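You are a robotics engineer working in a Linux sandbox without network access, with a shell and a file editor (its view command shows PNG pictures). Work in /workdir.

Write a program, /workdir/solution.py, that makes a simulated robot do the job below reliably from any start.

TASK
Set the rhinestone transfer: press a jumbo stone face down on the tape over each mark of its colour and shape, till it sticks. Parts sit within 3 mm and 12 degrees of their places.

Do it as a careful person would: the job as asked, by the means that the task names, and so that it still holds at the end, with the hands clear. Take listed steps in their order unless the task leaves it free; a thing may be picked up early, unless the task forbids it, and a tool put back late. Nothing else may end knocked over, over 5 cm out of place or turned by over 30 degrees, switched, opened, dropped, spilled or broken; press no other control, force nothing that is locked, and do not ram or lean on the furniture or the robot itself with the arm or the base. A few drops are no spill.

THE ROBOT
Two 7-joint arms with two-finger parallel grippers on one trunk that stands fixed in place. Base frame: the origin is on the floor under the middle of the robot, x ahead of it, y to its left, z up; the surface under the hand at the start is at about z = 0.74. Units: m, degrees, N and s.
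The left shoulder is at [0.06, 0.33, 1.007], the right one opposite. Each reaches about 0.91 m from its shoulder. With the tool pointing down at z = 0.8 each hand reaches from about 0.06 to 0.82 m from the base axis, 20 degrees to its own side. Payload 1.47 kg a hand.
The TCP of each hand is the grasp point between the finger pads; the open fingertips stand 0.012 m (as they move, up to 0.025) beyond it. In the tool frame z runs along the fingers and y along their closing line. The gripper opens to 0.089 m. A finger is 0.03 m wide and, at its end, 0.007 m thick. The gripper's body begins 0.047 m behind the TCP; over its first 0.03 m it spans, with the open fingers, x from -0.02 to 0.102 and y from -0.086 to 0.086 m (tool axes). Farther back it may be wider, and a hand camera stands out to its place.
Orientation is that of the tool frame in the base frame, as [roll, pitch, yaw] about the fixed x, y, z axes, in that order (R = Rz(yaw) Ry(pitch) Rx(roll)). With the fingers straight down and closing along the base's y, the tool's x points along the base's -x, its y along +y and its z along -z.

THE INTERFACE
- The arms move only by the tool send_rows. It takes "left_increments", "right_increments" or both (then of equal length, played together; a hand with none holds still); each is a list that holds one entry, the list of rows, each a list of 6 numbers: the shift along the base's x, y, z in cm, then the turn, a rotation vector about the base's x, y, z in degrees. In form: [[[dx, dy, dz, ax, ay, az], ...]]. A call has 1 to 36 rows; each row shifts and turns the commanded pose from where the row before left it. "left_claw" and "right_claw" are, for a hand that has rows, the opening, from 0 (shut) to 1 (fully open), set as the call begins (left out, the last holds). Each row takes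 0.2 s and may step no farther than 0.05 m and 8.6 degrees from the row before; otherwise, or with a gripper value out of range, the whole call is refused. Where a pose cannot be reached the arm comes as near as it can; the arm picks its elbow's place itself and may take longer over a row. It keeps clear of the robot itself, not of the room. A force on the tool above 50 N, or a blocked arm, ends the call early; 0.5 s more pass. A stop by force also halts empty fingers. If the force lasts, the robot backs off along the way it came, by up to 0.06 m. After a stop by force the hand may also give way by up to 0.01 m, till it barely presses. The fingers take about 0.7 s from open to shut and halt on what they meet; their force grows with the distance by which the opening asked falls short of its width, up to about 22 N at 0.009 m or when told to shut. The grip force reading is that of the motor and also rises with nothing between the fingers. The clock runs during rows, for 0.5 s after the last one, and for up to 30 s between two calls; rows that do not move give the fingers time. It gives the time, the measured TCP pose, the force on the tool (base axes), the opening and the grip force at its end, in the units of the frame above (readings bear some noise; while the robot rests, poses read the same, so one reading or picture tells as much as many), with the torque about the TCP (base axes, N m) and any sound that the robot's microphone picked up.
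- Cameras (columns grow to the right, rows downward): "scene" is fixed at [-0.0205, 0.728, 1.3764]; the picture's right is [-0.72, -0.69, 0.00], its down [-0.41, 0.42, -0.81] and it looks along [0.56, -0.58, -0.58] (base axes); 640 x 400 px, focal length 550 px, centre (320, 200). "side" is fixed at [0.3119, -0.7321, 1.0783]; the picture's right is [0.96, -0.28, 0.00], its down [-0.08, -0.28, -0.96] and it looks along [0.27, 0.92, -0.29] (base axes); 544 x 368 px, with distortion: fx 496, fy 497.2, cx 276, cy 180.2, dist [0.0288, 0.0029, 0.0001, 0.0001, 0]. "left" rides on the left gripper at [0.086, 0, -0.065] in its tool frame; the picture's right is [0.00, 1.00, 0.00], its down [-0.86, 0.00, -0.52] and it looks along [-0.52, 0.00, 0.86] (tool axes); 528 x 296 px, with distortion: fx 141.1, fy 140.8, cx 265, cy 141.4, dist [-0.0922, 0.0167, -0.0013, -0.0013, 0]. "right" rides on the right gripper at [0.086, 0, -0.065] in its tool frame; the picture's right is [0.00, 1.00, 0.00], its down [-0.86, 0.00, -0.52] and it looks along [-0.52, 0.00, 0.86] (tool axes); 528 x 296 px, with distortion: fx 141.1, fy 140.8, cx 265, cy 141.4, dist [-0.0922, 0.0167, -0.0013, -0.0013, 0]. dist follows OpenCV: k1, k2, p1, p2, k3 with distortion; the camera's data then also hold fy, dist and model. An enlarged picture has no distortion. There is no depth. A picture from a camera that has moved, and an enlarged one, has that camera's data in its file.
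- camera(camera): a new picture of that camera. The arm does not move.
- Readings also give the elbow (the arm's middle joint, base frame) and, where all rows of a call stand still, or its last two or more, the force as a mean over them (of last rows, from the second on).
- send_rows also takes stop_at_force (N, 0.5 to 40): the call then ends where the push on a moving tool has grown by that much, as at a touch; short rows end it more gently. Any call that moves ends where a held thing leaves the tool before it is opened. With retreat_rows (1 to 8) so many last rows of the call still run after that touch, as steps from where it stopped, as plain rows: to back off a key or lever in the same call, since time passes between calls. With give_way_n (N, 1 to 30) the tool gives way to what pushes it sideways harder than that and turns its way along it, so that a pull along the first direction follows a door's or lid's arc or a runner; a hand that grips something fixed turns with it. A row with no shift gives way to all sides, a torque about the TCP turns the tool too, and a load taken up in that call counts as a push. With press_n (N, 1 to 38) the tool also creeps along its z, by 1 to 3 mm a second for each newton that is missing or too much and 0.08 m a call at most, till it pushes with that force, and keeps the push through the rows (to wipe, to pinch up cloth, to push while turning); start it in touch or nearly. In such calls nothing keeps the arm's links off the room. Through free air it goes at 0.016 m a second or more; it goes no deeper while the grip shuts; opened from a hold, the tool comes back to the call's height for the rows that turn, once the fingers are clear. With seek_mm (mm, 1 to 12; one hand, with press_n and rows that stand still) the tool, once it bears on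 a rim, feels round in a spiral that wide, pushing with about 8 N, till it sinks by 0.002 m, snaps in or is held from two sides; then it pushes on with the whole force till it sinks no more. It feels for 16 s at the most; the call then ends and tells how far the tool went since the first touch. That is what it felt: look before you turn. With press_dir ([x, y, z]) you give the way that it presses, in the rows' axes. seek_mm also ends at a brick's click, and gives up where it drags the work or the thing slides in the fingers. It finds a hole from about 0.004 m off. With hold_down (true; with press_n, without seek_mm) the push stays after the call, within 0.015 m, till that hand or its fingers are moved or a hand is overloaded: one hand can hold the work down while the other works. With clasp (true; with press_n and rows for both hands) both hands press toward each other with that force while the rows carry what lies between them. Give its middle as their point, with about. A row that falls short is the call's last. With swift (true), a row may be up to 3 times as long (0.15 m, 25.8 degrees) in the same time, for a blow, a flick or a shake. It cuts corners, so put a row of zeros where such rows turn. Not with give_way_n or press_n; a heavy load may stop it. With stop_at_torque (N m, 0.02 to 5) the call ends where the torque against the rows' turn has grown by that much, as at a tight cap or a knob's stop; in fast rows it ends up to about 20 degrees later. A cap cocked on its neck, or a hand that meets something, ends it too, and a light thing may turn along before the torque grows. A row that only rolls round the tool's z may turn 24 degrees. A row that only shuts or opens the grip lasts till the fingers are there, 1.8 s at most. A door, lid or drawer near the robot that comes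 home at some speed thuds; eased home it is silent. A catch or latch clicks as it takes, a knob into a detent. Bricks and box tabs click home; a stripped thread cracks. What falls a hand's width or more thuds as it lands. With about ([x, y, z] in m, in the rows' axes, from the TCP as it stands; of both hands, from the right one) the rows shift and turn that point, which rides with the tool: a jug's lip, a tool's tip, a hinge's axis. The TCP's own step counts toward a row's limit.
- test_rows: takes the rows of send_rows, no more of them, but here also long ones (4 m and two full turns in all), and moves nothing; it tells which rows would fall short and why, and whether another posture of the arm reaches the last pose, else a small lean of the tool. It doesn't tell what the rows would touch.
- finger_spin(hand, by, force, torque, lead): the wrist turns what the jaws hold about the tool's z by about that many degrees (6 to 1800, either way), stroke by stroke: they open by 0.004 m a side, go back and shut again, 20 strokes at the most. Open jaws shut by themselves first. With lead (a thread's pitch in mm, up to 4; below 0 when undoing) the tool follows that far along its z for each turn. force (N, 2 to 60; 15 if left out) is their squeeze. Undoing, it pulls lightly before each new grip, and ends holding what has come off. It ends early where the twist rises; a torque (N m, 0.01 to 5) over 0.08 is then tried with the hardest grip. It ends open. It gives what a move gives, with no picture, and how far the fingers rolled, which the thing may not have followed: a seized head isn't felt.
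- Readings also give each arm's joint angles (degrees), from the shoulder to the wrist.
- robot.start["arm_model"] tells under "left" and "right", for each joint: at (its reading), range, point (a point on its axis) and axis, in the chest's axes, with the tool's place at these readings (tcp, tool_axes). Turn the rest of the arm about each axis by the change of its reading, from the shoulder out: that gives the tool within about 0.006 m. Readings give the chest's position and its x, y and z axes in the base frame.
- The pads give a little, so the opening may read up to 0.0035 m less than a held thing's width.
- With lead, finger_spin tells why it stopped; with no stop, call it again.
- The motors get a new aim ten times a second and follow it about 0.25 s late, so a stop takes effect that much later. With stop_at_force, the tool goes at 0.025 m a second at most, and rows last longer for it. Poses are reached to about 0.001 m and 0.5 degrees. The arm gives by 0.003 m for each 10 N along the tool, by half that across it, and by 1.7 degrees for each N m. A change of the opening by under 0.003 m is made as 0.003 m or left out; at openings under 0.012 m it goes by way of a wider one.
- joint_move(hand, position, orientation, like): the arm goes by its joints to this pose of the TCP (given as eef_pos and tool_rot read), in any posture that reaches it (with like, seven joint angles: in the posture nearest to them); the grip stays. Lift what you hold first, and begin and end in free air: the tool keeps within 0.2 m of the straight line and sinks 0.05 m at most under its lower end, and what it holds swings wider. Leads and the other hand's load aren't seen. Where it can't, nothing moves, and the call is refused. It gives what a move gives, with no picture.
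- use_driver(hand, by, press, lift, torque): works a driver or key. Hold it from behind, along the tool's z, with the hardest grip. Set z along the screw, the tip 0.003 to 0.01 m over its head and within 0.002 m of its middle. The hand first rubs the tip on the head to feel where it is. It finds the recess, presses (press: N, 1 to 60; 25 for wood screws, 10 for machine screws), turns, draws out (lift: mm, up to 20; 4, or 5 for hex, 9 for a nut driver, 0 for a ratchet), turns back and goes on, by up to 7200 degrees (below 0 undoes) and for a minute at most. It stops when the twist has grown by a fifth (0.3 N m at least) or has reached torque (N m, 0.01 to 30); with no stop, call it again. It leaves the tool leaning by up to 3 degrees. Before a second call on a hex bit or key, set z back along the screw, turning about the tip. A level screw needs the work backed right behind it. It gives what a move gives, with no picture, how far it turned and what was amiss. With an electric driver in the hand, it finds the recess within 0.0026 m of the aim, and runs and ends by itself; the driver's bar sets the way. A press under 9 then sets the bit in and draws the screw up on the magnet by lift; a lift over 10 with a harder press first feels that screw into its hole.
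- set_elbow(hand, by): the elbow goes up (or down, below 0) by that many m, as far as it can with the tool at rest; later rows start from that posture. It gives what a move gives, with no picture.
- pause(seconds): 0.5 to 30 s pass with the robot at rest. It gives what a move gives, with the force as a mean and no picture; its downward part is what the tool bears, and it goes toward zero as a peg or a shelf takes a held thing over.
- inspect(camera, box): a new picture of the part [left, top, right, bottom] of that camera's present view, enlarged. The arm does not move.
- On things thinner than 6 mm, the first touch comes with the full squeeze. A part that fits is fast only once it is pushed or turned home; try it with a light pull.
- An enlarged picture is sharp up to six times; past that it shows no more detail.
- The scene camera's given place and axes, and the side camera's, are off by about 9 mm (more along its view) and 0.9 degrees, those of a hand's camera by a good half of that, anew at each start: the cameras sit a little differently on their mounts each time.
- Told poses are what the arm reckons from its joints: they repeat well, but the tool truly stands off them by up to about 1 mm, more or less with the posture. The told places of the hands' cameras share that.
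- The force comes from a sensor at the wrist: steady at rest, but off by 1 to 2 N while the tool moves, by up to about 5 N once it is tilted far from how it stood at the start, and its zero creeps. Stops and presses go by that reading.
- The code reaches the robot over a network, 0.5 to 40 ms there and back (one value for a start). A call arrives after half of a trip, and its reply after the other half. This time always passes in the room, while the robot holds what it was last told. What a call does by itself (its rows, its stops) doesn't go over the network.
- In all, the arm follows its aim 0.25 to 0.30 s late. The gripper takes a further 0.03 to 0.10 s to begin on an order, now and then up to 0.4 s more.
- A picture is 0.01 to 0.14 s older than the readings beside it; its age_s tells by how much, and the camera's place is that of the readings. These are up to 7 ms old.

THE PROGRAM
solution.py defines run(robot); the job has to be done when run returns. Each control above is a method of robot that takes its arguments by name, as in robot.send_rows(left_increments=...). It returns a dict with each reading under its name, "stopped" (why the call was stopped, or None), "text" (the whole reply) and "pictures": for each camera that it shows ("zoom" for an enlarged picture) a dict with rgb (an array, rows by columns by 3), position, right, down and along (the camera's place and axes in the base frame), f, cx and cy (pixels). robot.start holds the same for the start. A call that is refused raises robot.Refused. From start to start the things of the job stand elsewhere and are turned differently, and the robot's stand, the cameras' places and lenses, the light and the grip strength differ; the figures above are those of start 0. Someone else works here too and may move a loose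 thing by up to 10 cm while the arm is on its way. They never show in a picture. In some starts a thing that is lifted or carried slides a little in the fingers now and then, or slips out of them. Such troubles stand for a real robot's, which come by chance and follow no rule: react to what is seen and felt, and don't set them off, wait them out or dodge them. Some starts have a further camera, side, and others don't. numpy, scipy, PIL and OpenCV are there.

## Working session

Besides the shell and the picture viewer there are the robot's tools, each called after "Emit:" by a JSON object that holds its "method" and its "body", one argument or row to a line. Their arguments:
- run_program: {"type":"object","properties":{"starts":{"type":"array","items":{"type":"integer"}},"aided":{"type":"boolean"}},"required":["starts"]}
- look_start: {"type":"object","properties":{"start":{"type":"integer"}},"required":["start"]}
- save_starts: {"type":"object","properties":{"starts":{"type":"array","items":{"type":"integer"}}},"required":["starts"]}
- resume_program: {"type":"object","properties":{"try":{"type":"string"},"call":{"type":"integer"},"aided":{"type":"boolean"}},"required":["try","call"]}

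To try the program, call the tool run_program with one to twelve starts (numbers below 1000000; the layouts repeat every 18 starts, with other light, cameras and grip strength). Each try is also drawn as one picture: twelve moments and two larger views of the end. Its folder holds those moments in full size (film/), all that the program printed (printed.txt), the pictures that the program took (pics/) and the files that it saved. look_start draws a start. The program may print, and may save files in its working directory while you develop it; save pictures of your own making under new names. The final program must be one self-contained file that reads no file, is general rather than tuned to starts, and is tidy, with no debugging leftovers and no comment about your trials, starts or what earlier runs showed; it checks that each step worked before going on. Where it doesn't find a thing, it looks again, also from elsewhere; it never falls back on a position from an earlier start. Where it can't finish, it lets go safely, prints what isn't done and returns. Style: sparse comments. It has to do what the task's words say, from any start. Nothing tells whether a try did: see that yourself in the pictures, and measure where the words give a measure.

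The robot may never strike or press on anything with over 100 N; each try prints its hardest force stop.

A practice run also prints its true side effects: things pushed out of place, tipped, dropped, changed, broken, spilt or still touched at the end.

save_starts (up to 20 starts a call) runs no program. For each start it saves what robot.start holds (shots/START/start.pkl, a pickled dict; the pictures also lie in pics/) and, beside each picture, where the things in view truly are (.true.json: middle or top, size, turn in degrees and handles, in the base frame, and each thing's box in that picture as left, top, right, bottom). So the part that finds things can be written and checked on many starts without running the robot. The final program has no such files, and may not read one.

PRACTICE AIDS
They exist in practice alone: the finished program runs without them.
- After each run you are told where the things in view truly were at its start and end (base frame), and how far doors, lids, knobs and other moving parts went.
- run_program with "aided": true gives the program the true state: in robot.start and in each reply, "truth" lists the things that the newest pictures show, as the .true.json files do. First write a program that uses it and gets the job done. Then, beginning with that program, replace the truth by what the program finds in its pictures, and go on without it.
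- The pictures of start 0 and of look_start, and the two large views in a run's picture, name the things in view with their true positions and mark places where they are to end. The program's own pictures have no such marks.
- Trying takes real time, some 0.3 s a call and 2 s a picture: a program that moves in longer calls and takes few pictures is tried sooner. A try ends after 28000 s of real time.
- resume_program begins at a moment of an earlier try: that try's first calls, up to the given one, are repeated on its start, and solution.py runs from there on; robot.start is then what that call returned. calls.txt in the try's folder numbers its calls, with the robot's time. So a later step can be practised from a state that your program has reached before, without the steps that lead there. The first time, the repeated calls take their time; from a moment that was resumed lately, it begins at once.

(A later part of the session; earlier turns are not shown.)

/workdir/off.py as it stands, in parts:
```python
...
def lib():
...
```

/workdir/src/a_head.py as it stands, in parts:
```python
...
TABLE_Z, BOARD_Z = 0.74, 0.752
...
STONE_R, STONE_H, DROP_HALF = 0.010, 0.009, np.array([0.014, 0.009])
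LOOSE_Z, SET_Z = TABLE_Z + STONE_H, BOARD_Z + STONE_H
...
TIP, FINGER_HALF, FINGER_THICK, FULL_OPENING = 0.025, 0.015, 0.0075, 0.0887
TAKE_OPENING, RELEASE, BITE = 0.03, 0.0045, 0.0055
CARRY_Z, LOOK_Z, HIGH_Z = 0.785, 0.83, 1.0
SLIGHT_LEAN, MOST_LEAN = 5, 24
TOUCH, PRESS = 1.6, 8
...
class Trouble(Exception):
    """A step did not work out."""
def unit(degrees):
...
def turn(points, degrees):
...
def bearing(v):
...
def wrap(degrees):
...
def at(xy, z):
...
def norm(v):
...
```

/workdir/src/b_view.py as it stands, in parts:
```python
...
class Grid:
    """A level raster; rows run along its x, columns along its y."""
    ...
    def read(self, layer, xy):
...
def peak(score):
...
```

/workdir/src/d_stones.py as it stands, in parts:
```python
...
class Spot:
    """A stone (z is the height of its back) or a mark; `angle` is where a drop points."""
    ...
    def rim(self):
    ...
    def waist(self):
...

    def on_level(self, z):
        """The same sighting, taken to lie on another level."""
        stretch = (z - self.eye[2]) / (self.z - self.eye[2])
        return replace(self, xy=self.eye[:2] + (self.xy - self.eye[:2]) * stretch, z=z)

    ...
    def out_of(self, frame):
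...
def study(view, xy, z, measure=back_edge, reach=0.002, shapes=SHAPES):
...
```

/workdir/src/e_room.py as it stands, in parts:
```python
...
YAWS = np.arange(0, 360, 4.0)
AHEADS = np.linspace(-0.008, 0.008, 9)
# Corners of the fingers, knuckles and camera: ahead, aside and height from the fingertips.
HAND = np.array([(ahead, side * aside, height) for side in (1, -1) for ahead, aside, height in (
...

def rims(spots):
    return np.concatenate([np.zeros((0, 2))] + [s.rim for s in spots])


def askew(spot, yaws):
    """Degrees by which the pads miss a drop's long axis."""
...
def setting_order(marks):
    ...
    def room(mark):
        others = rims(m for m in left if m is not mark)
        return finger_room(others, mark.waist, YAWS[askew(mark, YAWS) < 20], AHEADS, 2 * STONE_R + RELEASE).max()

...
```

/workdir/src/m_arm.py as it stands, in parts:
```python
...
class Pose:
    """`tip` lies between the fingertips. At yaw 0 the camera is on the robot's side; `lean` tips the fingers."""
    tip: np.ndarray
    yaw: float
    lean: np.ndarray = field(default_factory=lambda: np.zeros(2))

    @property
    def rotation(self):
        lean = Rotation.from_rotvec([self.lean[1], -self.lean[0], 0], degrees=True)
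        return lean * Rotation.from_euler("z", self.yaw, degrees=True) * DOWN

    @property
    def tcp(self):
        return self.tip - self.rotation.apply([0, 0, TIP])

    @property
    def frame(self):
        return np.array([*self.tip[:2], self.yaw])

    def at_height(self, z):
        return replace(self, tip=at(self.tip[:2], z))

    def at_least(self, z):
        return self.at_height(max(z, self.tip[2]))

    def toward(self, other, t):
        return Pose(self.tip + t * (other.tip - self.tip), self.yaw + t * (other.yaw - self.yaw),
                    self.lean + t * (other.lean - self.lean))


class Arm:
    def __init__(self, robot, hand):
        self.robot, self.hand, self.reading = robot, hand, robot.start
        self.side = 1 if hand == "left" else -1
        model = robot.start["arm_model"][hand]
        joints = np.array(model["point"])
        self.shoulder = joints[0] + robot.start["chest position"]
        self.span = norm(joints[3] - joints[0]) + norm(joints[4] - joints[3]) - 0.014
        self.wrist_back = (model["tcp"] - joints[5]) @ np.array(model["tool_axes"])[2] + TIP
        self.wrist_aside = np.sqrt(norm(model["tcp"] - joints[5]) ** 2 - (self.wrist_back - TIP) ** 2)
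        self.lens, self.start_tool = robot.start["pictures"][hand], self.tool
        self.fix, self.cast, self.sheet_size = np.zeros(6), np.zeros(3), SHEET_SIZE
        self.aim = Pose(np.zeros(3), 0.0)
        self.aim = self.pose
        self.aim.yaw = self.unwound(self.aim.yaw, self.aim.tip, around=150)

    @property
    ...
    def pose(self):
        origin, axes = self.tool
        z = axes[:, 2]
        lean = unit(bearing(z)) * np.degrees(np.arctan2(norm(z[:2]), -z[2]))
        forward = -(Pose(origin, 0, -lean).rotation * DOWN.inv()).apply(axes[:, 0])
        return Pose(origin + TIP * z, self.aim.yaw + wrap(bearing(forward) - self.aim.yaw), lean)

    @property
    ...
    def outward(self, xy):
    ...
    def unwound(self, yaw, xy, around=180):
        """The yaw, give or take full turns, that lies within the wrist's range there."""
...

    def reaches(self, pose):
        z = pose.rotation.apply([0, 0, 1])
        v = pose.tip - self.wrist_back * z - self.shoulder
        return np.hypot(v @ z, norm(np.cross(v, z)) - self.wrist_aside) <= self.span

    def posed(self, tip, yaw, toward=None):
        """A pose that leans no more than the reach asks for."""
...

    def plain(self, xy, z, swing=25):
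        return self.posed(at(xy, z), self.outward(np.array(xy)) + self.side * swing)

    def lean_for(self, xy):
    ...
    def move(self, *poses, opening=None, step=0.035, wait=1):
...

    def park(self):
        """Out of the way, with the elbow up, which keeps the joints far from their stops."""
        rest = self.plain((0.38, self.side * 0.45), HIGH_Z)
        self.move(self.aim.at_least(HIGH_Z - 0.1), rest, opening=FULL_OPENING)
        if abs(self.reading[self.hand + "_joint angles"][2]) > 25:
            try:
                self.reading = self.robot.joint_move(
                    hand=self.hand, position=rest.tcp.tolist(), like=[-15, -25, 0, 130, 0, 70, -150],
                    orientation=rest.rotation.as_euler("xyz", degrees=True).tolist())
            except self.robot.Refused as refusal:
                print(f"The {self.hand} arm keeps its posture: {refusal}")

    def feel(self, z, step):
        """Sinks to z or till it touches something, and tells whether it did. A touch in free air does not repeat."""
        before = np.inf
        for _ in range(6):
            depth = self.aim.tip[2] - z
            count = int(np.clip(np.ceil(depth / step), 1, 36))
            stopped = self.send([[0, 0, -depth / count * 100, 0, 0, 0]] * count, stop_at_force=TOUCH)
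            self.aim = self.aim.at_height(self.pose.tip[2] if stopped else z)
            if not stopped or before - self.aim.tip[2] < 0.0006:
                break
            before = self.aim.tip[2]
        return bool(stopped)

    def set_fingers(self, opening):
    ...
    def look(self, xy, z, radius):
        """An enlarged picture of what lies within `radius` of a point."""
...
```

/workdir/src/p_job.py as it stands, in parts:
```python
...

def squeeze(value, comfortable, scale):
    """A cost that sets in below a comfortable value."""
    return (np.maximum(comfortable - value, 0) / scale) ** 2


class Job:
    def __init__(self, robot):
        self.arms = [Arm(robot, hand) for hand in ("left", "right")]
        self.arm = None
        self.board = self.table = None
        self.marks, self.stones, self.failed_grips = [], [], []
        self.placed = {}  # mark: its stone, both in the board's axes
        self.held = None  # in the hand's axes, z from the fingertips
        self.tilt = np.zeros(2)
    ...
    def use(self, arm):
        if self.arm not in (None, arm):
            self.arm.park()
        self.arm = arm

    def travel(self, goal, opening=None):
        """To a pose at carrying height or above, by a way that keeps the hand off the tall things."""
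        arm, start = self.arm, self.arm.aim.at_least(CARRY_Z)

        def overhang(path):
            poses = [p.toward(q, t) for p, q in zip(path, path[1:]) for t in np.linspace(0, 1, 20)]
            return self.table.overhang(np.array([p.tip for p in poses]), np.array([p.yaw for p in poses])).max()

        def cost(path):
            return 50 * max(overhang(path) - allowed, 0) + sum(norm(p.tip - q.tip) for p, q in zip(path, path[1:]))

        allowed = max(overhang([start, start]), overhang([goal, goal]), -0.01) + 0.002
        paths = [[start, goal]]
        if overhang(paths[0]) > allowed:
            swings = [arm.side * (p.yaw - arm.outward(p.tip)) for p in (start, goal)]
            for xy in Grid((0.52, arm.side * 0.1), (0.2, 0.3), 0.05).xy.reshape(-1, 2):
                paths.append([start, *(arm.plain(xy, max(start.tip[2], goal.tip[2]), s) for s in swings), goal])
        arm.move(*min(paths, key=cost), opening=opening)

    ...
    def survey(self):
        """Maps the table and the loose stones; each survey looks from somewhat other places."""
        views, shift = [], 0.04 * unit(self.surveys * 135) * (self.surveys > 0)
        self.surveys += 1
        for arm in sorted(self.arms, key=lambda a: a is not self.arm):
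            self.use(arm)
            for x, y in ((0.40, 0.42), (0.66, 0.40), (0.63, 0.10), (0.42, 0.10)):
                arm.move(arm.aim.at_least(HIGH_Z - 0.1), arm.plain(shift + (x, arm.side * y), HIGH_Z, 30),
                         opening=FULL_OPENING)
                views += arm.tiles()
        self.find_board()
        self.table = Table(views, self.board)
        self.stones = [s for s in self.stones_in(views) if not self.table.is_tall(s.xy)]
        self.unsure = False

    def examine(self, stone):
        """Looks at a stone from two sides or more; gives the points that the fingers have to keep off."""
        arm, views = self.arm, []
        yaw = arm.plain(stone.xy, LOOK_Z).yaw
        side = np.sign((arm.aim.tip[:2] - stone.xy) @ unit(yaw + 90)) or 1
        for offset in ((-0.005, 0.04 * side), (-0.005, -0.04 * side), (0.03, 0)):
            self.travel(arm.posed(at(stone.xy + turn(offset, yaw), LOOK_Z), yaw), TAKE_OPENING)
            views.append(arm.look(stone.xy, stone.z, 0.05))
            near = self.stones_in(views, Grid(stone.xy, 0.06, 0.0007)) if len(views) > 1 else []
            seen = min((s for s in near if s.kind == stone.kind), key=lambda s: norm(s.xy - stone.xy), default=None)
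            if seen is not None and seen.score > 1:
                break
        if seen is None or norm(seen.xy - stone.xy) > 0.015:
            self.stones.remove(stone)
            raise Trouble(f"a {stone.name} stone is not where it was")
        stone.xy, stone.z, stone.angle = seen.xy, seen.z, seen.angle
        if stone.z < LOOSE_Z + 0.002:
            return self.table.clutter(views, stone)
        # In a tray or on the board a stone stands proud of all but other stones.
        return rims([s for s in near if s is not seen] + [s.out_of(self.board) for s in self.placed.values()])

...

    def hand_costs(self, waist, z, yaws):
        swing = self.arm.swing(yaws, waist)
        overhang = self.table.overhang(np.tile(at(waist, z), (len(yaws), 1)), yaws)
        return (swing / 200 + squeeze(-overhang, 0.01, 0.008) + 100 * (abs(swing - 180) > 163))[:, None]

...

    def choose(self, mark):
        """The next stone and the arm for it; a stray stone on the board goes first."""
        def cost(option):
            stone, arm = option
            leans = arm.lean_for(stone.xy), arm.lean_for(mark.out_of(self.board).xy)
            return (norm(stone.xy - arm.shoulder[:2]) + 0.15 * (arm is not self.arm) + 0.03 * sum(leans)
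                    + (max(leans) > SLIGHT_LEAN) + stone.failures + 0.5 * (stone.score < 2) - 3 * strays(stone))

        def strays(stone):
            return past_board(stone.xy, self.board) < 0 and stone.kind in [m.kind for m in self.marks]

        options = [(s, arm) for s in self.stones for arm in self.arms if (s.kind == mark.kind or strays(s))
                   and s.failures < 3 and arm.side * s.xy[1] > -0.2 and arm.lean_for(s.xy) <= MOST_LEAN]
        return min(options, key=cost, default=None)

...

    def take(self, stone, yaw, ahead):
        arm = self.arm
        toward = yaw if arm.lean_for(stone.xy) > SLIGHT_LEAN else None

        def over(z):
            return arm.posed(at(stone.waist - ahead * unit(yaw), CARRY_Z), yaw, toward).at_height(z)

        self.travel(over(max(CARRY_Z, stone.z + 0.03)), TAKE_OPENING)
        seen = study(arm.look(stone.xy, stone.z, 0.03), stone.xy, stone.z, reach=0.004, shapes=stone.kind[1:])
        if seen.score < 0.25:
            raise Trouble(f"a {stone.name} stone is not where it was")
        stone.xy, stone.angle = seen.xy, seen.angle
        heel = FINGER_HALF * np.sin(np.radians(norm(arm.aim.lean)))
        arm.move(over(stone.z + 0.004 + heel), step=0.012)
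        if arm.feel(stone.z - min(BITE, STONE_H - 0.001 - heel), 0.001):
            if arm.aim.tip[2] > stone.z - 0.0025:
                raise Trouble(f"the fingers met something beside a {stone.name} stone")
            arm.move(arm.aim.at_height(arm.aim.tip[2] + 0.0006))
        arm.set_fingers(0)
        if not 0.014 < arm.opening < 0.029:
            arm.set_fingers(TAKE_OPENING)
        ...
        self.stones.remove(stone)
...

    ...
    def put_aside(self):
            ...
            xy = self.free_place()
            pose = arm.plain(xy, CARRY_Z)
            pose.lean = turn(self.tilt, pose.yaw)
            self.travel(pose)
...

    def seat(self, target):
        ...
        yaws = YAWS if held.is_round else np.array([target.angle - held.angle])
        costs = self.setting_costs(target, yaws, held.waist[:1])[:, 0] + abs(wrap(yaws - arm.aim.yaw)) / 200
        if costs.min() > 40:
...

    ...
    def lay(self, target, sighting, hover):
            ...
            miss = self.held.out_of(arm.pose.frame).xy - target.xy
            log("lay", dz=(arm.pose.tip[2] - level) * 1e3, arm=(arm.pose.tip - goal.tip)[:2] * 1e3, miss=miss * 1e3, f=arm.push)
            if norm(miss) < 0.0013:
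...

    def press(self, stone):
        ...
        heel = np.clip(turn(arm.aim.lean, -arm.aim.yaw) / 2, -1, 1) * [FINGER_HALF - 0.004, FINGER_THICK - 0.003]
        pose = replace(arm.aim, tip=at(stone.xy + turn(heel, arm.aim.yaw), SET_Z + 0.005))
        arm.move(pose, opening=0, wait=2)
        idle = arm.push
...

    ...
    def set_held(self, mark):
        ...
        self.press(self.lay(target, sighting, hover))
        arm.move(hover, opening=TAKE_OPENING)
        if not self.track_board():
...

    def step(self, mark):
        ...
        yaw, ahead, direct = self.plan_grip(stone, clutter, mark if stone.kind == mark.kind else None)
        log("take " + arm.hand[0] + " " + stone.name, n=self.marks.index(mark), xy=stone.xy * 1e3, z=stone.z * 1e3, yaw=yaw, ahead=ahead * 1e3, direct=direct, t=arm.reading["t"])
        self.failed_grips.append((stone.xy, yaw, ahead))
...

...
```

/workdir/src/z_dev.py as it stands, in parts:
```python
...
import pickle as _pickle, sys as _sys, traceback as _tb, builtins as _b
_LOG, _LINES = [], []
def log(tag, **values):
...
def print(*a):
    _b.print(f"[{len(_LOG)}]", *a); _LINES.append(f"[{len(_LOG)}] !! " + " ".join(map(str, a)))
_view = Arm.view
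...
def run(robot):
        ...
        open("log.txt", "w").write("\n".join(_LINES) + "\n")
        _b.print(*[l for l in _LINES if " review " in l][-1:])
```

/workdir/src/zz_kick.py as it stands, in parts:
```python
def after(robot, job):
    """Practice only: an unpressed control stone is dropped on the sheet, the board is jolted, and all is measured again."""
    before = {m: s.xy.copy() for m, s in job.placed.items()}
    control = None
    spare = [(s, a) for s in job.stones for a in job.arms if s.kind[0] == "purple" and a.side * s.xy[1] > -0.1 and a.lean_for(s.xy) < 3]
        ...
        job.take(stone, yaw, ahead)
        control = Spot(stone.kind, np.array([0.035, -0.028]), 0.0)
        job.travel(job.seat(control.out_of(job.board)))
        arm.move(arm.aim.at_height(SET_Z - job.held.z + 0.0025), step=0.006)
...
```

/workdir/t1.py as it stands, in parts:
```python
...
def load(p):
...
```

View /workdir/v/m1.png

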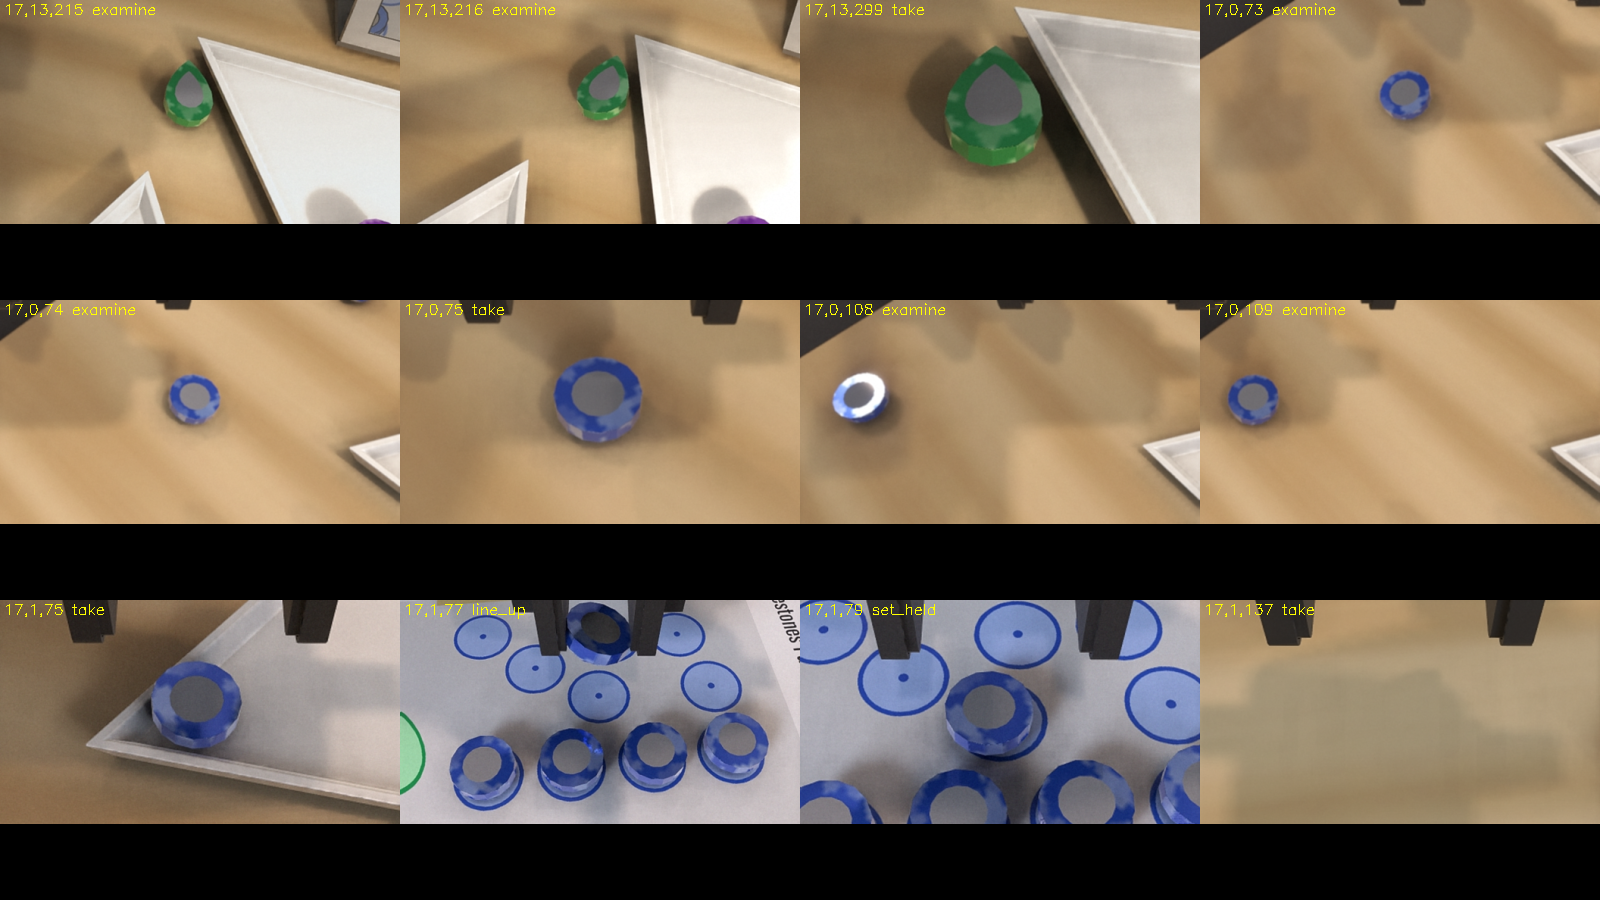

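```bash
cd /workdir; python3 - <<'E'
def edit(path, *pairs):
    s=open(path).read()
    for a,b in pairs:
        if isinstance(a,tuple):
            i=s.index(a[0]); j=s.index(a[1],i) if a[1] else len(s); s=s[:i]+b+s[j:]
        else:
            assert s.count(a)==1,(path,a,s.count(a)); s=s.replace(a,b)
    open(path,'w').write(s)
import inspect
open('ed.py','w').write('''def edit(path, *pairs):
    s=open(path).read()
    for a,b in pairs:
        if isinstance(a,tuple):
            i=s.index(a[0]); j=s.index(a[1],i) if a[1] else len(s); s=s[:i]+b+s[j:]
        else:
            assert s.count(a)==1,(path,a,s.count(a)); s=s.replace(a,b)
    open(path,'w').write(s)
''')
edit('src/a_head.py',
 ("TAKE_OPENING, RELEASE, BITE = 0.03, 0.0045, 0.0055","LOOK_OPENING, TAKE_SLACK, RELEASE, BITE = 0.03, 0.01, 0.0045, 0.0055"),
 ("SLIGHT_LEAN, MOST_LEAN = 5, 24","SLIGHT_LEAN, MOST_LEAN = 5, 50"))
edit('src/d_stones.py',
 (("    @property\n    def waist","    def on_level"),'''    def pinch(self, yaws):
        """For each yaw of the hand: the point midway between the pads' contacts, and the width there."""
        across = unit(yaws + 90) @ self.rim.T
        return (self.rim[across.argmin(-1)] + self.rim[across.argmax(-1)]) / 2, np.ptp(across, axis=-1)

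'''))
edit('src/e_room.py',
 (("# Corners of the fingers","def rims"),'''# Corners of the fingers, the knuckles and the camera, in tool axes from the fingertips.
HAND = np.array([(x, side * y, z) for x, y, z in ((0.015, 0.025, 0), (-0.015, 0.025, 0), (0.02, 0.06, -0.05),
                                                  (-0.02, 0.06, -0.05), (0.105, 0.03, -0.07)) for side in (1, -1)])


def squeeze(value, comfortable, scale):
    """A cost that sets in below a comfortable value."""
    return (np.maximum(comfortable - value, 0) / scale) ** 2


def finger_room(points, spot, yaws, aheads, slack):
    """Gap from the fingers round a stone to the points, for each yaw and each place of it along the pads."""
    middles, widths = spot.pinch(yaws)
    near = points[norm(points - spot.xy) < 0.05] - middles[:, None]
    swept = slack / 2 + FINGER_THICK
    along = np.abs(np.einsum("ypk,yk->yp", near, unit(yaws))[:, None] + aheads[:, None]) - FINGER_HALF
    across = np.abs(np.einsum("ypk,yk->yp", near, unit(yaws + 90))) - widths[:, None] / 2
    across = np.abs(across - swept / 2)[:, None] - swept / 2
    gap = np.hypot(np.maximum(along, 0), np.maximum(across, 0)) + np.minimum(np.maximum(along, across), 0)
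    return gap.min(-1, initial=0.02)


'''),
 ("finger_room(others, mark.waist, YAWS[askew(mark, YAWS) < 20], AHEADS, 2 * STONE_R + RELEASE)","finger_room(others, mark, YAWS[askew(mark, YAWS) < 20], AHEADS, RELEASE)"),
 (("    def overhang",None),'''    def overhang(self, poses):
        """How far the hand reaches over tall things; these slope back, so its higher parts may do so more."""
        corners = np.array([pose.corners for pose in poses])
        return (self.grid.read(self.inward, corners[..., :2]) - 0.35 * (corners[..., 2] - BOARD_Z)).max(1)
'''))
edit('src/m_arm.py',
 ("    def at_height(self, z):",'''    @property
    def corners(self):
        return self.tip + self.rotation.apply(HAND)

    def depth(self, ahead):
        """How far under a stone's back the tip may go, and how much of the stone's side the pads then cover."""
        rise = ahead * np.sin(np.radians(self.lean @ unit(self.yaw)))
        heel = FINGER_HALF * np.sin(np.radians(norm(self.lean)))
        depth = np.minimum(BITE + rise, STONE_H - 0.001 - heel)
        return depth, depth - rise

    def at_height(self, z):'''),
 ('''        self.aim = Pose(np.zeros(3), 0.0)
        self.aim = self.pose
        self.aim.yaw = self.unwound(self.aim.yaw, self.aim.tip, around=150)
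''','''        self.aim = self.pose
'''),
 ('''        return Pose(origin + TIP * z, self.aim.yaw + wrap(bearing(forward) - self.aim.yaw), lean)
''','''        return Pose(origin + TIP * z, self.unwound(bearing(forward), origin, 180 + self.joints[6]), lean)

    @property
    def joints(self):
        return self.reading[self.hand + "_joint angles"]
'''),
 (("    def reaches","    def plain"),'''    def posed(self, tip, yaw, along_pads=False):
        """A pose that leans no more than the reach asks for: outward, or only in the plane of the pads."""
        way = unit(self.outward(tip))
        if along_pads:
            way = unit(yaw) * np.copysign(1, unit(yaw) @ way)
        cos, sin = unit(np.arange(MOST_LEAN + 2)).T
        z = at(sin[:, None] * way, -cos)
        wrist = tip - self.wrist_back * z - self.shoulder
        reached = np.hypot((wrist * z).sum(1), norm(np.cross(wrist, z)) - self.wrist_aside) <= self.span
        lean = reached.argmax() if reached.any() else MOST_LEAN + 1
        return Pose(np.array(tip, float), self.unwound(yaw, tip), way * lean)

'''),
 (("    def park","    def feel"),'''    def park(self):
        """Out of the way, with the elbow up, which keeps the joints far from their stops."""
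        rest = self.plain((0.38, self.side * 0.45), HIGH_Z)
        try:
            self.move(self.aim.at_least(HIGH_Z - 0.1), rest, opening=FULL_OPENING)
            if abs(self.joints[2]) < 25:
                return
        except Trouble:
            if self.aim.tip[2] < HIGH_Z - 0.15:
                raise
        try:
            self.reading = self.robot.joint_move(
                hand=self.hand, position=rest.tcp.tolist(), like=[-15, -25, 0, 130, 0, 70, -150],
                orientation=rest.rotation.as_euler("xyz", degrees=True).tolist())
            self.aim = rest
        except self.robot.Refused as refusal:
            print(f"The {self.hand} arm keeps its posture: {refusal}")

'''))
edit('src/p_job.py',
 (("def squeeze","class Job"),""),
 ('''        if self.arm not in (None, arm):
            self.arm.park()
''','''        if self.arm is not None and (self.arm is not arm or abs(arm.joints[2]) > 50):
            self.arm.park()
'''),
 ('''            poses = [p.toward(q, t) for p, q in zip(path, path[1:]) for t in np.linspace(0, 1, 20)]
            return self.table.overhang(np.array([p.tip for p in poses]), np.array([p.yaw for p in poses])).max()
''','''            return self.table.overhang(p.toward(q, t) for p, q in zip(path, path[1:]) for t in np.linspace(0, 1, 16)).max()
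'''),
 ("Grid((0.52, arm.side * 0.1), (0.2, 0.3), 0.05)","Grid((0.52, arm.side * 0.1), (0.16, 0.24), 0.08)"),
 ("            for x, y in ((0.40, 0.42), (0.66, 0.40), (0.63, 0.10), (0.42, 0.10)):","            far = max(0.63, self.board[0] + 0.05)\n            for x, y in ((0.40, 0.42), (far + 0.03, 0.40), (far, 0.10), (0.42, 0.10)):"),
 ("        yaw = arm.plain(stone.xy, LOOK_Z).yaw\n","        yaw = arm.plain(stone.xy, LOOK_Z, 25 if arm.lean_for(stone.xy) < 20 else 180).yaw\n"),
 ("LOOK_Z), yaw), TAKE_OPENING)","LOOK_Z), yaw), LOOK_OPENING)"),
 ("        arm.move(hover, opening=TAKE_OPENING)","        arm.move(hover, opening=LOOK_OPENING)"),
 (("    def hand_costs","    def choose"),'''    def hand_costs(self, poses):
        swing = np.array([self.arm.swing(pose.yaw, pose.tip) for pose in poses])
        camera = np.array([pose.corners[-2:, 2].min() for pose in poses])
        return (swing / 200 + 100 * (abs(swing - 180) > 163) + squeeze(camera, SET_Z + 0.02, 0.004)
                + squeeze(-self.table.overhang(poses), 0.01, 0.008))[:, None]

    def setting_costs(self, target, yaws, aheads):
        room = finger_room(rims(s.out_of(self.board) for s in self.placed.values()), target, yaws, aheads, RELEASE)
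        poses = [self.arm.posed(at(target.xy, SET_Z - BITE), yaw) for yaw in yaws]
        return self.hand_costs(poses) + squeeze(room, 0.007, 0.002) + 30 * (room < 0)

    def grip_pose(self, stone, yaw, ahead):
        """Over a stone, at carrying height."""
        tip = at(stone.pinch(yaw)[0] - ahead * unit(yaw), CARRY_Z)
        return self.arm.posed(tip, yaw, along_pads=self.arm.lean_for(stone.xy) > SLIGHT_LEAN)

    def plan_grip(self, stone, clutter, mark):
        """Yaw, the stone's place along the pads, and whether this grip will also do to set it on the mark."""
        arm = self.arm
        poses = [self.grip_pose(stone, yaw, 0).at_height(stone.z - BITE) for yaw in YAWS]
        leans = np.array([[norm(pose.lean)] for pose in poses])
        bites = np.array([pose.depth(AHEADS)[1] for pose in poses])
        room = finger_room(clutter, stone, YAWS, AHEADS, TAKE_SLACK)
        costs = (self.hand_costs(poses) + squeeze(room, 0.005, 0.002) + 10 * (room < 0) + squeeze(bites, BITE, 0.001)
                 + (AHEADS / 0.007) ** 4 + (leans / 12) ** 2 + 100 * (leans > MOST_LEAN))
        for xy, yaw, ahead in self.failed_grips:
            if norm(xy - stone.xy) < 0.005:
                costs += 30 * np.exp(-(wrap(2 * (YAWS - yaw))[:, None] / 40) ** 2 - ((AHEADS - ahead) / 0.01) ** 2)
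        skew = askew(stone, YAWS)[:, None]
        if mark is not None:
            target = mark.out_of(self.board)
            setting = self.setting_costs(target, YAWS + (target.angle - stone.angle) * (not stone.is_round), AHEADS)
            both = costs + (setting.min(0) if stone.is_round else setting) + (skew / 14) ** 4
            if max(arm.lean_for(stone.xy), arm.lean_for(target.xy)) <= SLIGHT_LEAN and both.min() < costs.min() + 14:
                yaw, ahead = peak(-both)
                return YAWS[yaw], AHEADS[ahead], True
        yaw, ahead = peak(-costs - skew / 20)
        return YAWS[yaw], AHEADS[ahead], False

'''),
 (("    def take(self","        self.stones.remove(stone)\n        self.held"),'''    def take(self, stone, yaw, ahead):
        arm, width = self.arm, stone.pinch(yaw)[1]
        self.travel(self.grip_pose(stone, yaw, ahead).at_least(stone.z + 0.03), width + TAKE_SLACK)
        seen = study(arm.look(stone.xy, stone.z, 0.03), stone.xy, stone.z, reach=0.004, shapes=stone.kind[1:])
        if seen.score < 0.25:
            raise Trouble(f"a {stone.name} stone is not where it was")
        stone.xy, stone.angle = seen.xy, seen.angle
        pose = self.grip_pose(stone, yaw, ahead)
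        depth, bite = pose.depth(ahead)
        arm.move(pose.at_height(stone.z - depth + STONE_H + 0.001), step=0.012)
        if arm.feel(stone.z - depth, 0.001):
            if arm.aim.tip[2] > stone.z - depth + bite - 0.0025:
                raise Trouble(f"the fingers met something beside a {stone.name} stone")
            arm.move(arm.aim.at_height(arm.aim.tip[2] + 0.0006))
        arm.set_fingers(0)
        if not 0.014 < arm.opening < width + 0.004:
            arm.set_fingers(width + TAKE_SLACK)
            raise Trouble(f"the fingers did not get hold of a {stone.name} stone")
'''),
 ("            pose = arm.plain(xy, CARRY_Z)\n","            pose = arm.plain(xy, CARRY_Z + 0.005, 25 if self.tilt[0] > -SLIGHT_LEAN else 180)\n"),
 ("held.waist[:1]","held.pinch(0)[0][:1]"),
 ("        pose = replace(arm.aim, tip=at(stone.xy + turn(heel, arm.aim.yaw), SET_Z + 0.005))\n",
  "        pose = arm.posed(at(stone.xy + turn(heel, arm.aim.yaw), CARRY_Z), arm.aim.yaw).at_height(SET_Z + 0.005)\n"),
 ("direct=direct, t=","direct=direct, lean=norm(self.grip_pose(stone, yaw, ahead).lean), room=finger_room(clutter, stone, np.array([yaw]), np.array([ahead]), TAKE_SLACK)[0, 0] * 1e3, j=arm.joints[2:4], t="),
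 ("miss=miss * 1e3, f=arm.push)","miss=miss * 1e3, f=arm.push, yaw=arm.aim.yaw, j=arm.joints[2:4], room=finger_room(rims(s.out_of(self.board) for s in self.placed.values()), target, np.array([arm.aim.yaw]), self.held.pinch(0)[0][:1], RELEASE)[0, 0] * 1e3)"),
)
edit('src/z_dev.py',
 ('''    _b.print(f"[{len(_LOG)}]", *a); _LINES''','''    _COUNT[0] += 1
    if _COUNT[0] < 6 or "stones are set" in str(a[0]) or "Not done" in str(a[0]): _b.print(f"[{len(_LOG)}]", *[str(x)[-200:] for x in a])
    _LINES'''),
 ("_LOG, _LINES = [], []","_LOG, _LINES, _COUNT = [], [], [0]"),
 ('''        _b.print(*[l for l in _LINES if " review " in l][-1:])''','''        _b.print(*[l for l in _LINES if " kick " in l][-1:])'''))
edit('src/zz_kick.py',("        control = Spot(stone.kind, np.array([0.035, -0.028]), 0.0)\n","        control = Spot(stone.kind, max((k * np.array([0.035, -0.028]) for k in (1, -1)), key=lambda p: min(norm(p - m.xy) for m in job.marks)), 0.0)\n"),
 ("    before = {m: s.xy.copy() for m, s in job.placed.items()}\n    control = None","    before = {m: s.xy.copy() for m, s in job.placed.items()}\n    control = None"))
E
grep -n "waist\|TAKE_OPENING" src/*.py; ./build.sh src/z_dev.py src/zz_kick.py; cat > t9.py <<'E'
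from off import *
import types
L=lib()
R=types.SimpleNamespace(start=pickle.load(open('shots/13/start.pkl','rb')))
a=L.Arm(R,'left'); print(a.span,a.wrist_back,a.wrist_aside,a.aim, L.Arm(R,'right').aim)
print([(round(d,2),a.lean_for(np.array([0.06+d,0.33]))) for d in np.arange(0.68,0.94,0.02)])
E
python3 t9.py
```

```text
0.6347170977631433 0.2718393 0.07603400538910216 Pose(tip=array([0.3699, 0.1288, 1.0515]), yaw=np.float64(-1.4210854715202004e-14), lean=array([4.29649529e-31, 7.01670930e-15])) Pose(tip=array([ 0.42414363, -0.18464363,  1.02230008]), yaw=np.float64(-8.726650688828386e-05), lean=array([ 0.0999999 , -0.10000005]))
[(np.float64(0.68), np.float64(0.0)), (np.float64(0.7), np.float64(0.0)), (np.float64(0.72), np.float64(3.0)), (np.float64(0.74), np.float64(7.0)), (np.float64(0.76), np.float64(11.0)), (np.float64(0.78), np.float64(16.0)), (np.float64(0.8), np.float64(21.0)), (np.float64(0.82), np.float64(26.0)), (np.float64(0.84), np.float64(32.0)), (np.float64(0.86), np.float64(39.0)), (np.float64(0.88), np.float64(48.0)), (np.float64(0.9), np.float64(51.0)), (np.float64(0.92), np.float64(51.0))]
```

Emit:
{"method": "run_program", "body": {
  "starts": [2,13,4,17],
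  "aided": true
}}

```text
start 2: the program ran to its end; ended at 1005 s after 859 calls; force stops 0; side effects: none; picture: runs/021_start2/film.png
truly, at the start (base frame, m): pattern board middle [0.565, -0.065, 0.746], turned -90.0 degrees; jumbo orange stone middle [0.699, -0.082, 0.744], turned -83.0 degrees; jumbo orange stone middle [0.722, -0.168, 0.744], turned 108.0 degrees; jumbo orange stone middle [0.726, -0.207, 0.744], turned 100.0 degrees; jumbo orange stone middle [0.627, -0.233, 0.744], turned 14.0 degrees; jumbo orange stone middle [0.668, -0.393, 0.744], turned 31.0 degrees; jumbo orange stone middle [0.397, -0.284, 0.744], turned 11.0 degrees; jumbo orange stone middle [0.717, -0.35, 0.744], turned 16.0 degrees; jumbo orange stone middle [0.414, -0.135, 0.744], turned 171.0 degrees; jumbo blue stone middle [0.593, 0.106, 0.744], turned -25.0 degrees; jumbo blue stone middle [0.533, 0.11, 0.748], turned -40.0 degrees; jumbo blue stone middle [0.55, 0.274, 0.744], turned 134.0 degrees; jumbo blue stone middle [0.578, 0.316, 0.744], turned -158.0 degrees; jumbo blue stone middle [0.691, 0.28, 0.744], turned -29.0 degrees; jumbo blue stone middle [0.417, -0.082, 0.744], turned 119.0 degrees; jumbo blue stone middle [0.347, -0.035, 0.744], turned 19.0 degrees
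truly, at the end (base frame, m): pattern board middle [0.591, -0.064, 0.746], turned -90.0 degrees; jumbo orange stone middle [0.634, -0.086, 0.756], turned -171.0 degrees; jumbo orange stone middle [0.597, -0.086, 0.757], turned 23.0 degrees; jumbo orange stone middle [0.635, -0.113, 0.757], turned 9.0 degrees; jumbo orange stone middle [0.554, -0.139, 0.756], turned 22.0 degrees; jumbo orange stone middle [0.635, -0.14, 0.756], turned 55.0 degrees; jumbo orange stone middle [0.609, -0.14, 0.757], turned 22.0 degrees; jumbo orange stone middle [0.598, -0.113, 0.756], turned -53.0 degrees; jumbo orange stone middle [0.581, -0.14, 0.756], turned 164.0 degrees; jumbo blue stone middle [0.635, -0.021, 0.756], turned 142.0 degrees; jumbo blue stone middle [0.602, 0.004, 0.757], turned 36.0 degrees; jumbo blue stone middle [0.636, -0.048, 0.756], turned 74.0 degrees; jumbo blue stone middle [0.595, -0.02, 0.756], turned -84.0 degrees; jumbo blue stone middle [0.553, 0.012, 0.756], turned 91.0 degrees; jumbo blue stone middle [0.628, 0.005, 0.756], turned 151.0 degrees; jumbo blue stone middle [0.554, -0.048, 0.757], turned 51.0 degrees
[188] Trying again: the fingers have no room at a green drop mark with this grip.
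[238] All 20 stones are set.
[365] kick review board=[25.4, 0.8, -0.6] control=1.0 moved=[0.1, 0.1, 0.0, 0.2, 0.1, 0.2, 0.3, 0.2, 1.1, 0.1, 0.1, 0.1, 1.2, 0.2, 0.1, 0.2, 0.1, 1.2, 0.1, 0.0, 1.9]

start 13: the program ran to its end; ended at 1447 s after 1217 calls; force stops 0; side effects: none; picture: runs/021_start13/film.png
truly, at the start (base frame, m): pattern board middle [0.665, -0.015, 0.746], turned -90.0 degrees; jumbo orange stone middle [0.484, 0.022, 0.744], turned -25.0 degrees; jumbo orange stone middle [0.573, -0.348, 0.744], turned 28.0 degrees; jumbo orange stone middle [0.83, -0.21, 0.744], turned 148.0 degrees; jumbo orange stone middle [0.443, -0.215, 0.744], turned -63.0 degrees; jumbo orange stone middle [0.511, -0.18, 0.744], turned -131.0 degrees; jumbo orange stone middle [0.626, -0.211, 0.748], turned 133.0 degrees; jumbo orange stone middle [0.706, -0.191, 0.744], turned 109.0 degrees; jumbo orange stone middle [0.553, -0.242, 0.744], turned -21.0 degrees; jumbo blue stone middle [0.84, 0.331, 0.744], turned -92.0 degrees; jumbo blue stone middle [0.714, 0.407, 0.744], turned -45.0 degrees; jumbo blue stone middle [0.404, 0.233, 0.744], turned -151.0 degrees; jumbo blue stone middle [0.663, 0.189, 0.748], turned 28.0 degrees; jumbo blue stone middle [0.479, 0.175, 0.744], turned 42.0 degrees; jumbo blue stone middle [0.552, 0.365, 0.744], turned 146.0 degrees; jumbo blue stone middle [0.564, 0.315, 0.744], turned 164.0 degrees
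truly, at the end (base frame, m): pattern board middle [0.688, -0.014, 0.746], turned -90.0 degrees; jumbo orange stone middle [0.695, -0.062, 0.756], turned -136.0 degrees; jumbo orange stone middle [0.652, -0.09, 0.757], turned 48.0 degrees; jumbo orange stone middle [0.734, -0.035, 0.756], turned 66.0 degrees; jumbo orange stone middle [0.733, -0.09, 0.756], turned -59.0 degrees; jumbo orange stone middle [0.706, -0.09, 0.756], turned -127.0 degrees; jumbo orange stone middle [0.734, -0.062, 0.756], turned 50.0 degrees; jumbo orange stone middle [0.696, -0.036, 0.756], turned 109.0 degrees; jumbo orange stone middle [0.68, -0.09, 0.757], turned -12.0 degrees; jumbo blue stone middle [0.668, 0.043, 0.756], turned -115.0 degrees; jumbo blue stone middle [0.733, 0.029, 0.756], turned 34.0 degrees; jumbo blue stone middle [0.706, 0.003, 0.756], turned -154.0 degrees; jumbo blue stone middle [0.726, 0.055, 0.756], turned 25.0 degrees; jumbo blue stone middle [0.679, 0.002, 0.756], turned 42.0 degrees; jumbo blue stone middle [0.651, 0.002, 0.756], turned 122.0 degrees; jumbo blue stone middle [0.733, 0.002, 0.756], turned 143.0 degrees
[76] Trying again: the fingers did not get hold of a blue round stone.
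[107] Trying again: a blue round stone is not where it was.
[219] Trying again: the fingers met something beside a green drop stone.
[233] Trying again: the fingers did not get hold of a green drop stone.
[235] Trying again: a green drop stone is not where it was.
[446] All 20 stones are set.
[573] kick review board=[22.3, 1.4, 0.2] control=1.0 moved=[0.0, 0.1, 0.3, 0.0, 0.1, 0.3, 0.1, 0.1, 0.2, 0.4, 0.3, 0.3, 0.2, 0.4, 0.2, 0.3, 0.1, 0.3, 0.3, 0.3, 1.7]

start 4: the program ran to its end; ended at 1018 s after 892 calls; force stops 0; side effects: none; picture: runs/021_start4/film.png
truly, at the start (base frame, m): pattern board middle [0.565, -0.115, 0.746], turned -90.0 degrees; jumbo orange stone middle [0.736, -0.248, 0.744], turned -119.0 degrees; jumbo orange stone middle [0.699, -0.39, 0.744], turned 61.0 degrees; jumbo orange stone middle [0.727, -0.298, 0.744], turned 11.0 degrees; jumbo orange stone middle [0.564, -0.465, 0.744], turned 144.0 degrees; jumbo orange stone middle [0.53, -0.31, 0.748], turned 125.0 degrees; jumbo orange stone middle [0.621, -0.275, 0.744], turned 157.0 degrees; jumbo orange stone middle [0.339, -0.251, 0.744], turned 65.0 degrees; jumbo orange stone middle [0.429, -0.449, 0.744], turned -135.0 degrees; jumbo blue stone middle [0.541, 0.17, 0.748], turned -81.0 degrees; jumbo blue stone middle [0.423, 0.032, 0.744], turned -23.0 degrees; jumbo blue stone middle [0.732, -0.111, 0.744], turned 43.0 degrees; jumbo blue stone middle [0.728, -0.064, 0.744], turned 89.0 degrees; jumbo blue stone middle [0.796, 0.178, 0.744], turned 85.0 degrees; jumbo blue stone middle [0.523, 0.135, 0.748], turned -4.0 degrees; jumbo blue stone middle [0.395, 0.078, 0.744], turned -80.0 degrees
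truly, at the end (base frame, m): pattern board middle [0.589, -0.113, 0.746], turned -90.0 degrees; jumbo orange stone middle [0.634, -0.135, 0.757], turned 165.0 degrees; jumbo orange stone middle [0.634, -0.162, 0.757], turned -7.0 degrees; jumbo orange stone middle [0.596, -0.135, 0.757], turned -56.0 degrees; jumbo orange stone middle [0.635, -0.189, 0.756], turned -159.0 degrees; jumbo orange stone middle [0.554, -0.189, 0.756], turned 137.0 degrees; jumbo orange stone middle [0.596, -0.161, 0.756], turned 77.0 degrees; jumbo orange stone middle [0.58, -0.189, 0.756], turned 65.0 degrees; jumbo orange stone middle [0.607, -0.189, 0.757], turned -103.0 degrees; jumbo blue stone middle [0.591, -0.069, 0.756], turned 7.0 degrees; jumbo blue stone middle [0.606, -0.097, 0.756], turned -3.0 degrees; jumbo blue stone middle [0.633, -0.071, 0.757], turned -33.0 degrees; jumbo blue stone middle [0.569, -0.055, 0.757], turned 74.0 degrees; jumbo blue stone middle [0.55, -0.038, 0.756], turned -140.0 degrees; jumbo blue stone middle [0.632, -0.096, 0.756], turned -78.0 degrees; jumbo blue stone middle [0.579, -0.097, 0.757], turned -84.0 degrees
[69] Trying again: the left arm was stopped: stopped in row 10 (left hand): the held thing left the tool; the commanded pose is now the measured one.
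[267] All 20 stones are set.
[394] kick review board=[23.3, 2.0, 0.0] control=1.0 moved=[0.1, 0.1, 0.2, 1.6, 0.2, 0.5, 2.7, 0.2, 0.1, 0.2, 0.2, 0.4, 0.3, 0.3, 0.2, 0.3, 0.1, 0.2, 0.1, 0.2, 1.9]

start 17: the program ran to its end; ended at 988 s after 857 calls; force stops 0; side effects: none; picture: runs/021_start17/film.png
truly, at the start (base frame, m): pattern board middle [0.565, 0.085, 0.746], turned -90.0 degrees; jumbo orange stone middle [0.534, -0.141, 0.748], turned -66.0 degrees; jumbo orange stone middle [0.416, -0.068, 0.744], turned -52.0 degrees; jumbo orange stone middle [0.385, -0.149, 0.744], turned 62.0 degrees; jumbo orange stone middle [0.341, -0.11, 0.744], turned -169.0 degrees; jumbo orange stone middle [0.621, -0.243, 0.744], turned 158.0 degrees; jumbo orange stone middle [0.737, 0.002, 0.744], turned 147.0 degrees; jumbo orange stone middle [0.567, -0.21, 0.748], turned -109.0 degrees; jumbo orange stone middle [0.334, -0.169, 0.744], turned 167.0 degrees; jumbo blue stone middle [0.309, 0.339, 0.744], turned 75.0 degrees; jumbo blue stone middle [0.694, 0.112, 0.744], turned 106.0 degrees; jumbo blue stone middle [0.719, 0.428, 0.744], turned -12.0 degrees; jumbo blue stone middle [0.369, 0.309, 0.744], turned 119.0 degrees; jumbo blue stone middle [0.392, 0.195, 0.744], turned 172.0 degrees; jumbo blue stone middle [0.712, 0.059, 0.744], turned -137.0 degrees; jumbo blue stone middle [0.378, 0.357, 0.744], turned -120.0 degrees
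truly, at the end (base frame, m): pattern board middle [0.588, 0.085, 0.746], turned -91.0 degrees; jumbo orange stone middle [0.632, 0.009, 0.756], turned -66.0 degrees; jumbo orange stone middle [0.601, 0.009, 0.756], turned -69.0 degrees; jumbo orange stone middle [0.551, 0.009, 0.757], turned 50.0 degrees; jumbo orange stone middle [0.594, 0.064, 0.756], turned 83.0 degrees; jumbo orange stone middle [0.631, 0.036, 0.756], turned 85.0 degrees; jumbo orange stone middle [0.633, 0.063, 0.756], turned 42.0 degrees; jumbo orange stone middle [0.594, 0.036, 0.756], turned 163.0 degrees; jumbo orange stone middle [0.577, 0.01, 0.756], turned 171.0 degrees; jumbo blue stone middle [0.633, 0.101, 0.757], turned 59.0 degrees; jumbo blue stone middle [0.598, 0.154, 0.756], turned 177.0 degrees; jumbo blue stone middle [0.591, 0.129, 0.757], turned 47.0 degrees; jumbo blue stone middle [0.632, 0.128, 0.756], turned -154.0 degrees; jumbo blue stone middle [0.579, 0.101, 0.757], turned 172.0 degrees; jumbo blue stone middle [0.626, 0.153, 0.756], turned -134.0 degrees; jumbo blue stone middle [0.606, 0.101, 0.757], turned -144.0 degrees
[111] Trying again: the fingers met something beside a blue round stone.
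[237] All 20 stones are set.
[364] kick review board=[21.9, 1.2, -1.0] control=1.0 moved=[0.2, 0.2, 0.1, 0.1, 0.1, 0.2, 0.2, 0.2, 0.3, 1.8, 0.1, 0.1, 3.4, 0.1, 0.2, 0.2, 0.2, 0.1, 0.1, 0.2, 1.3]
```

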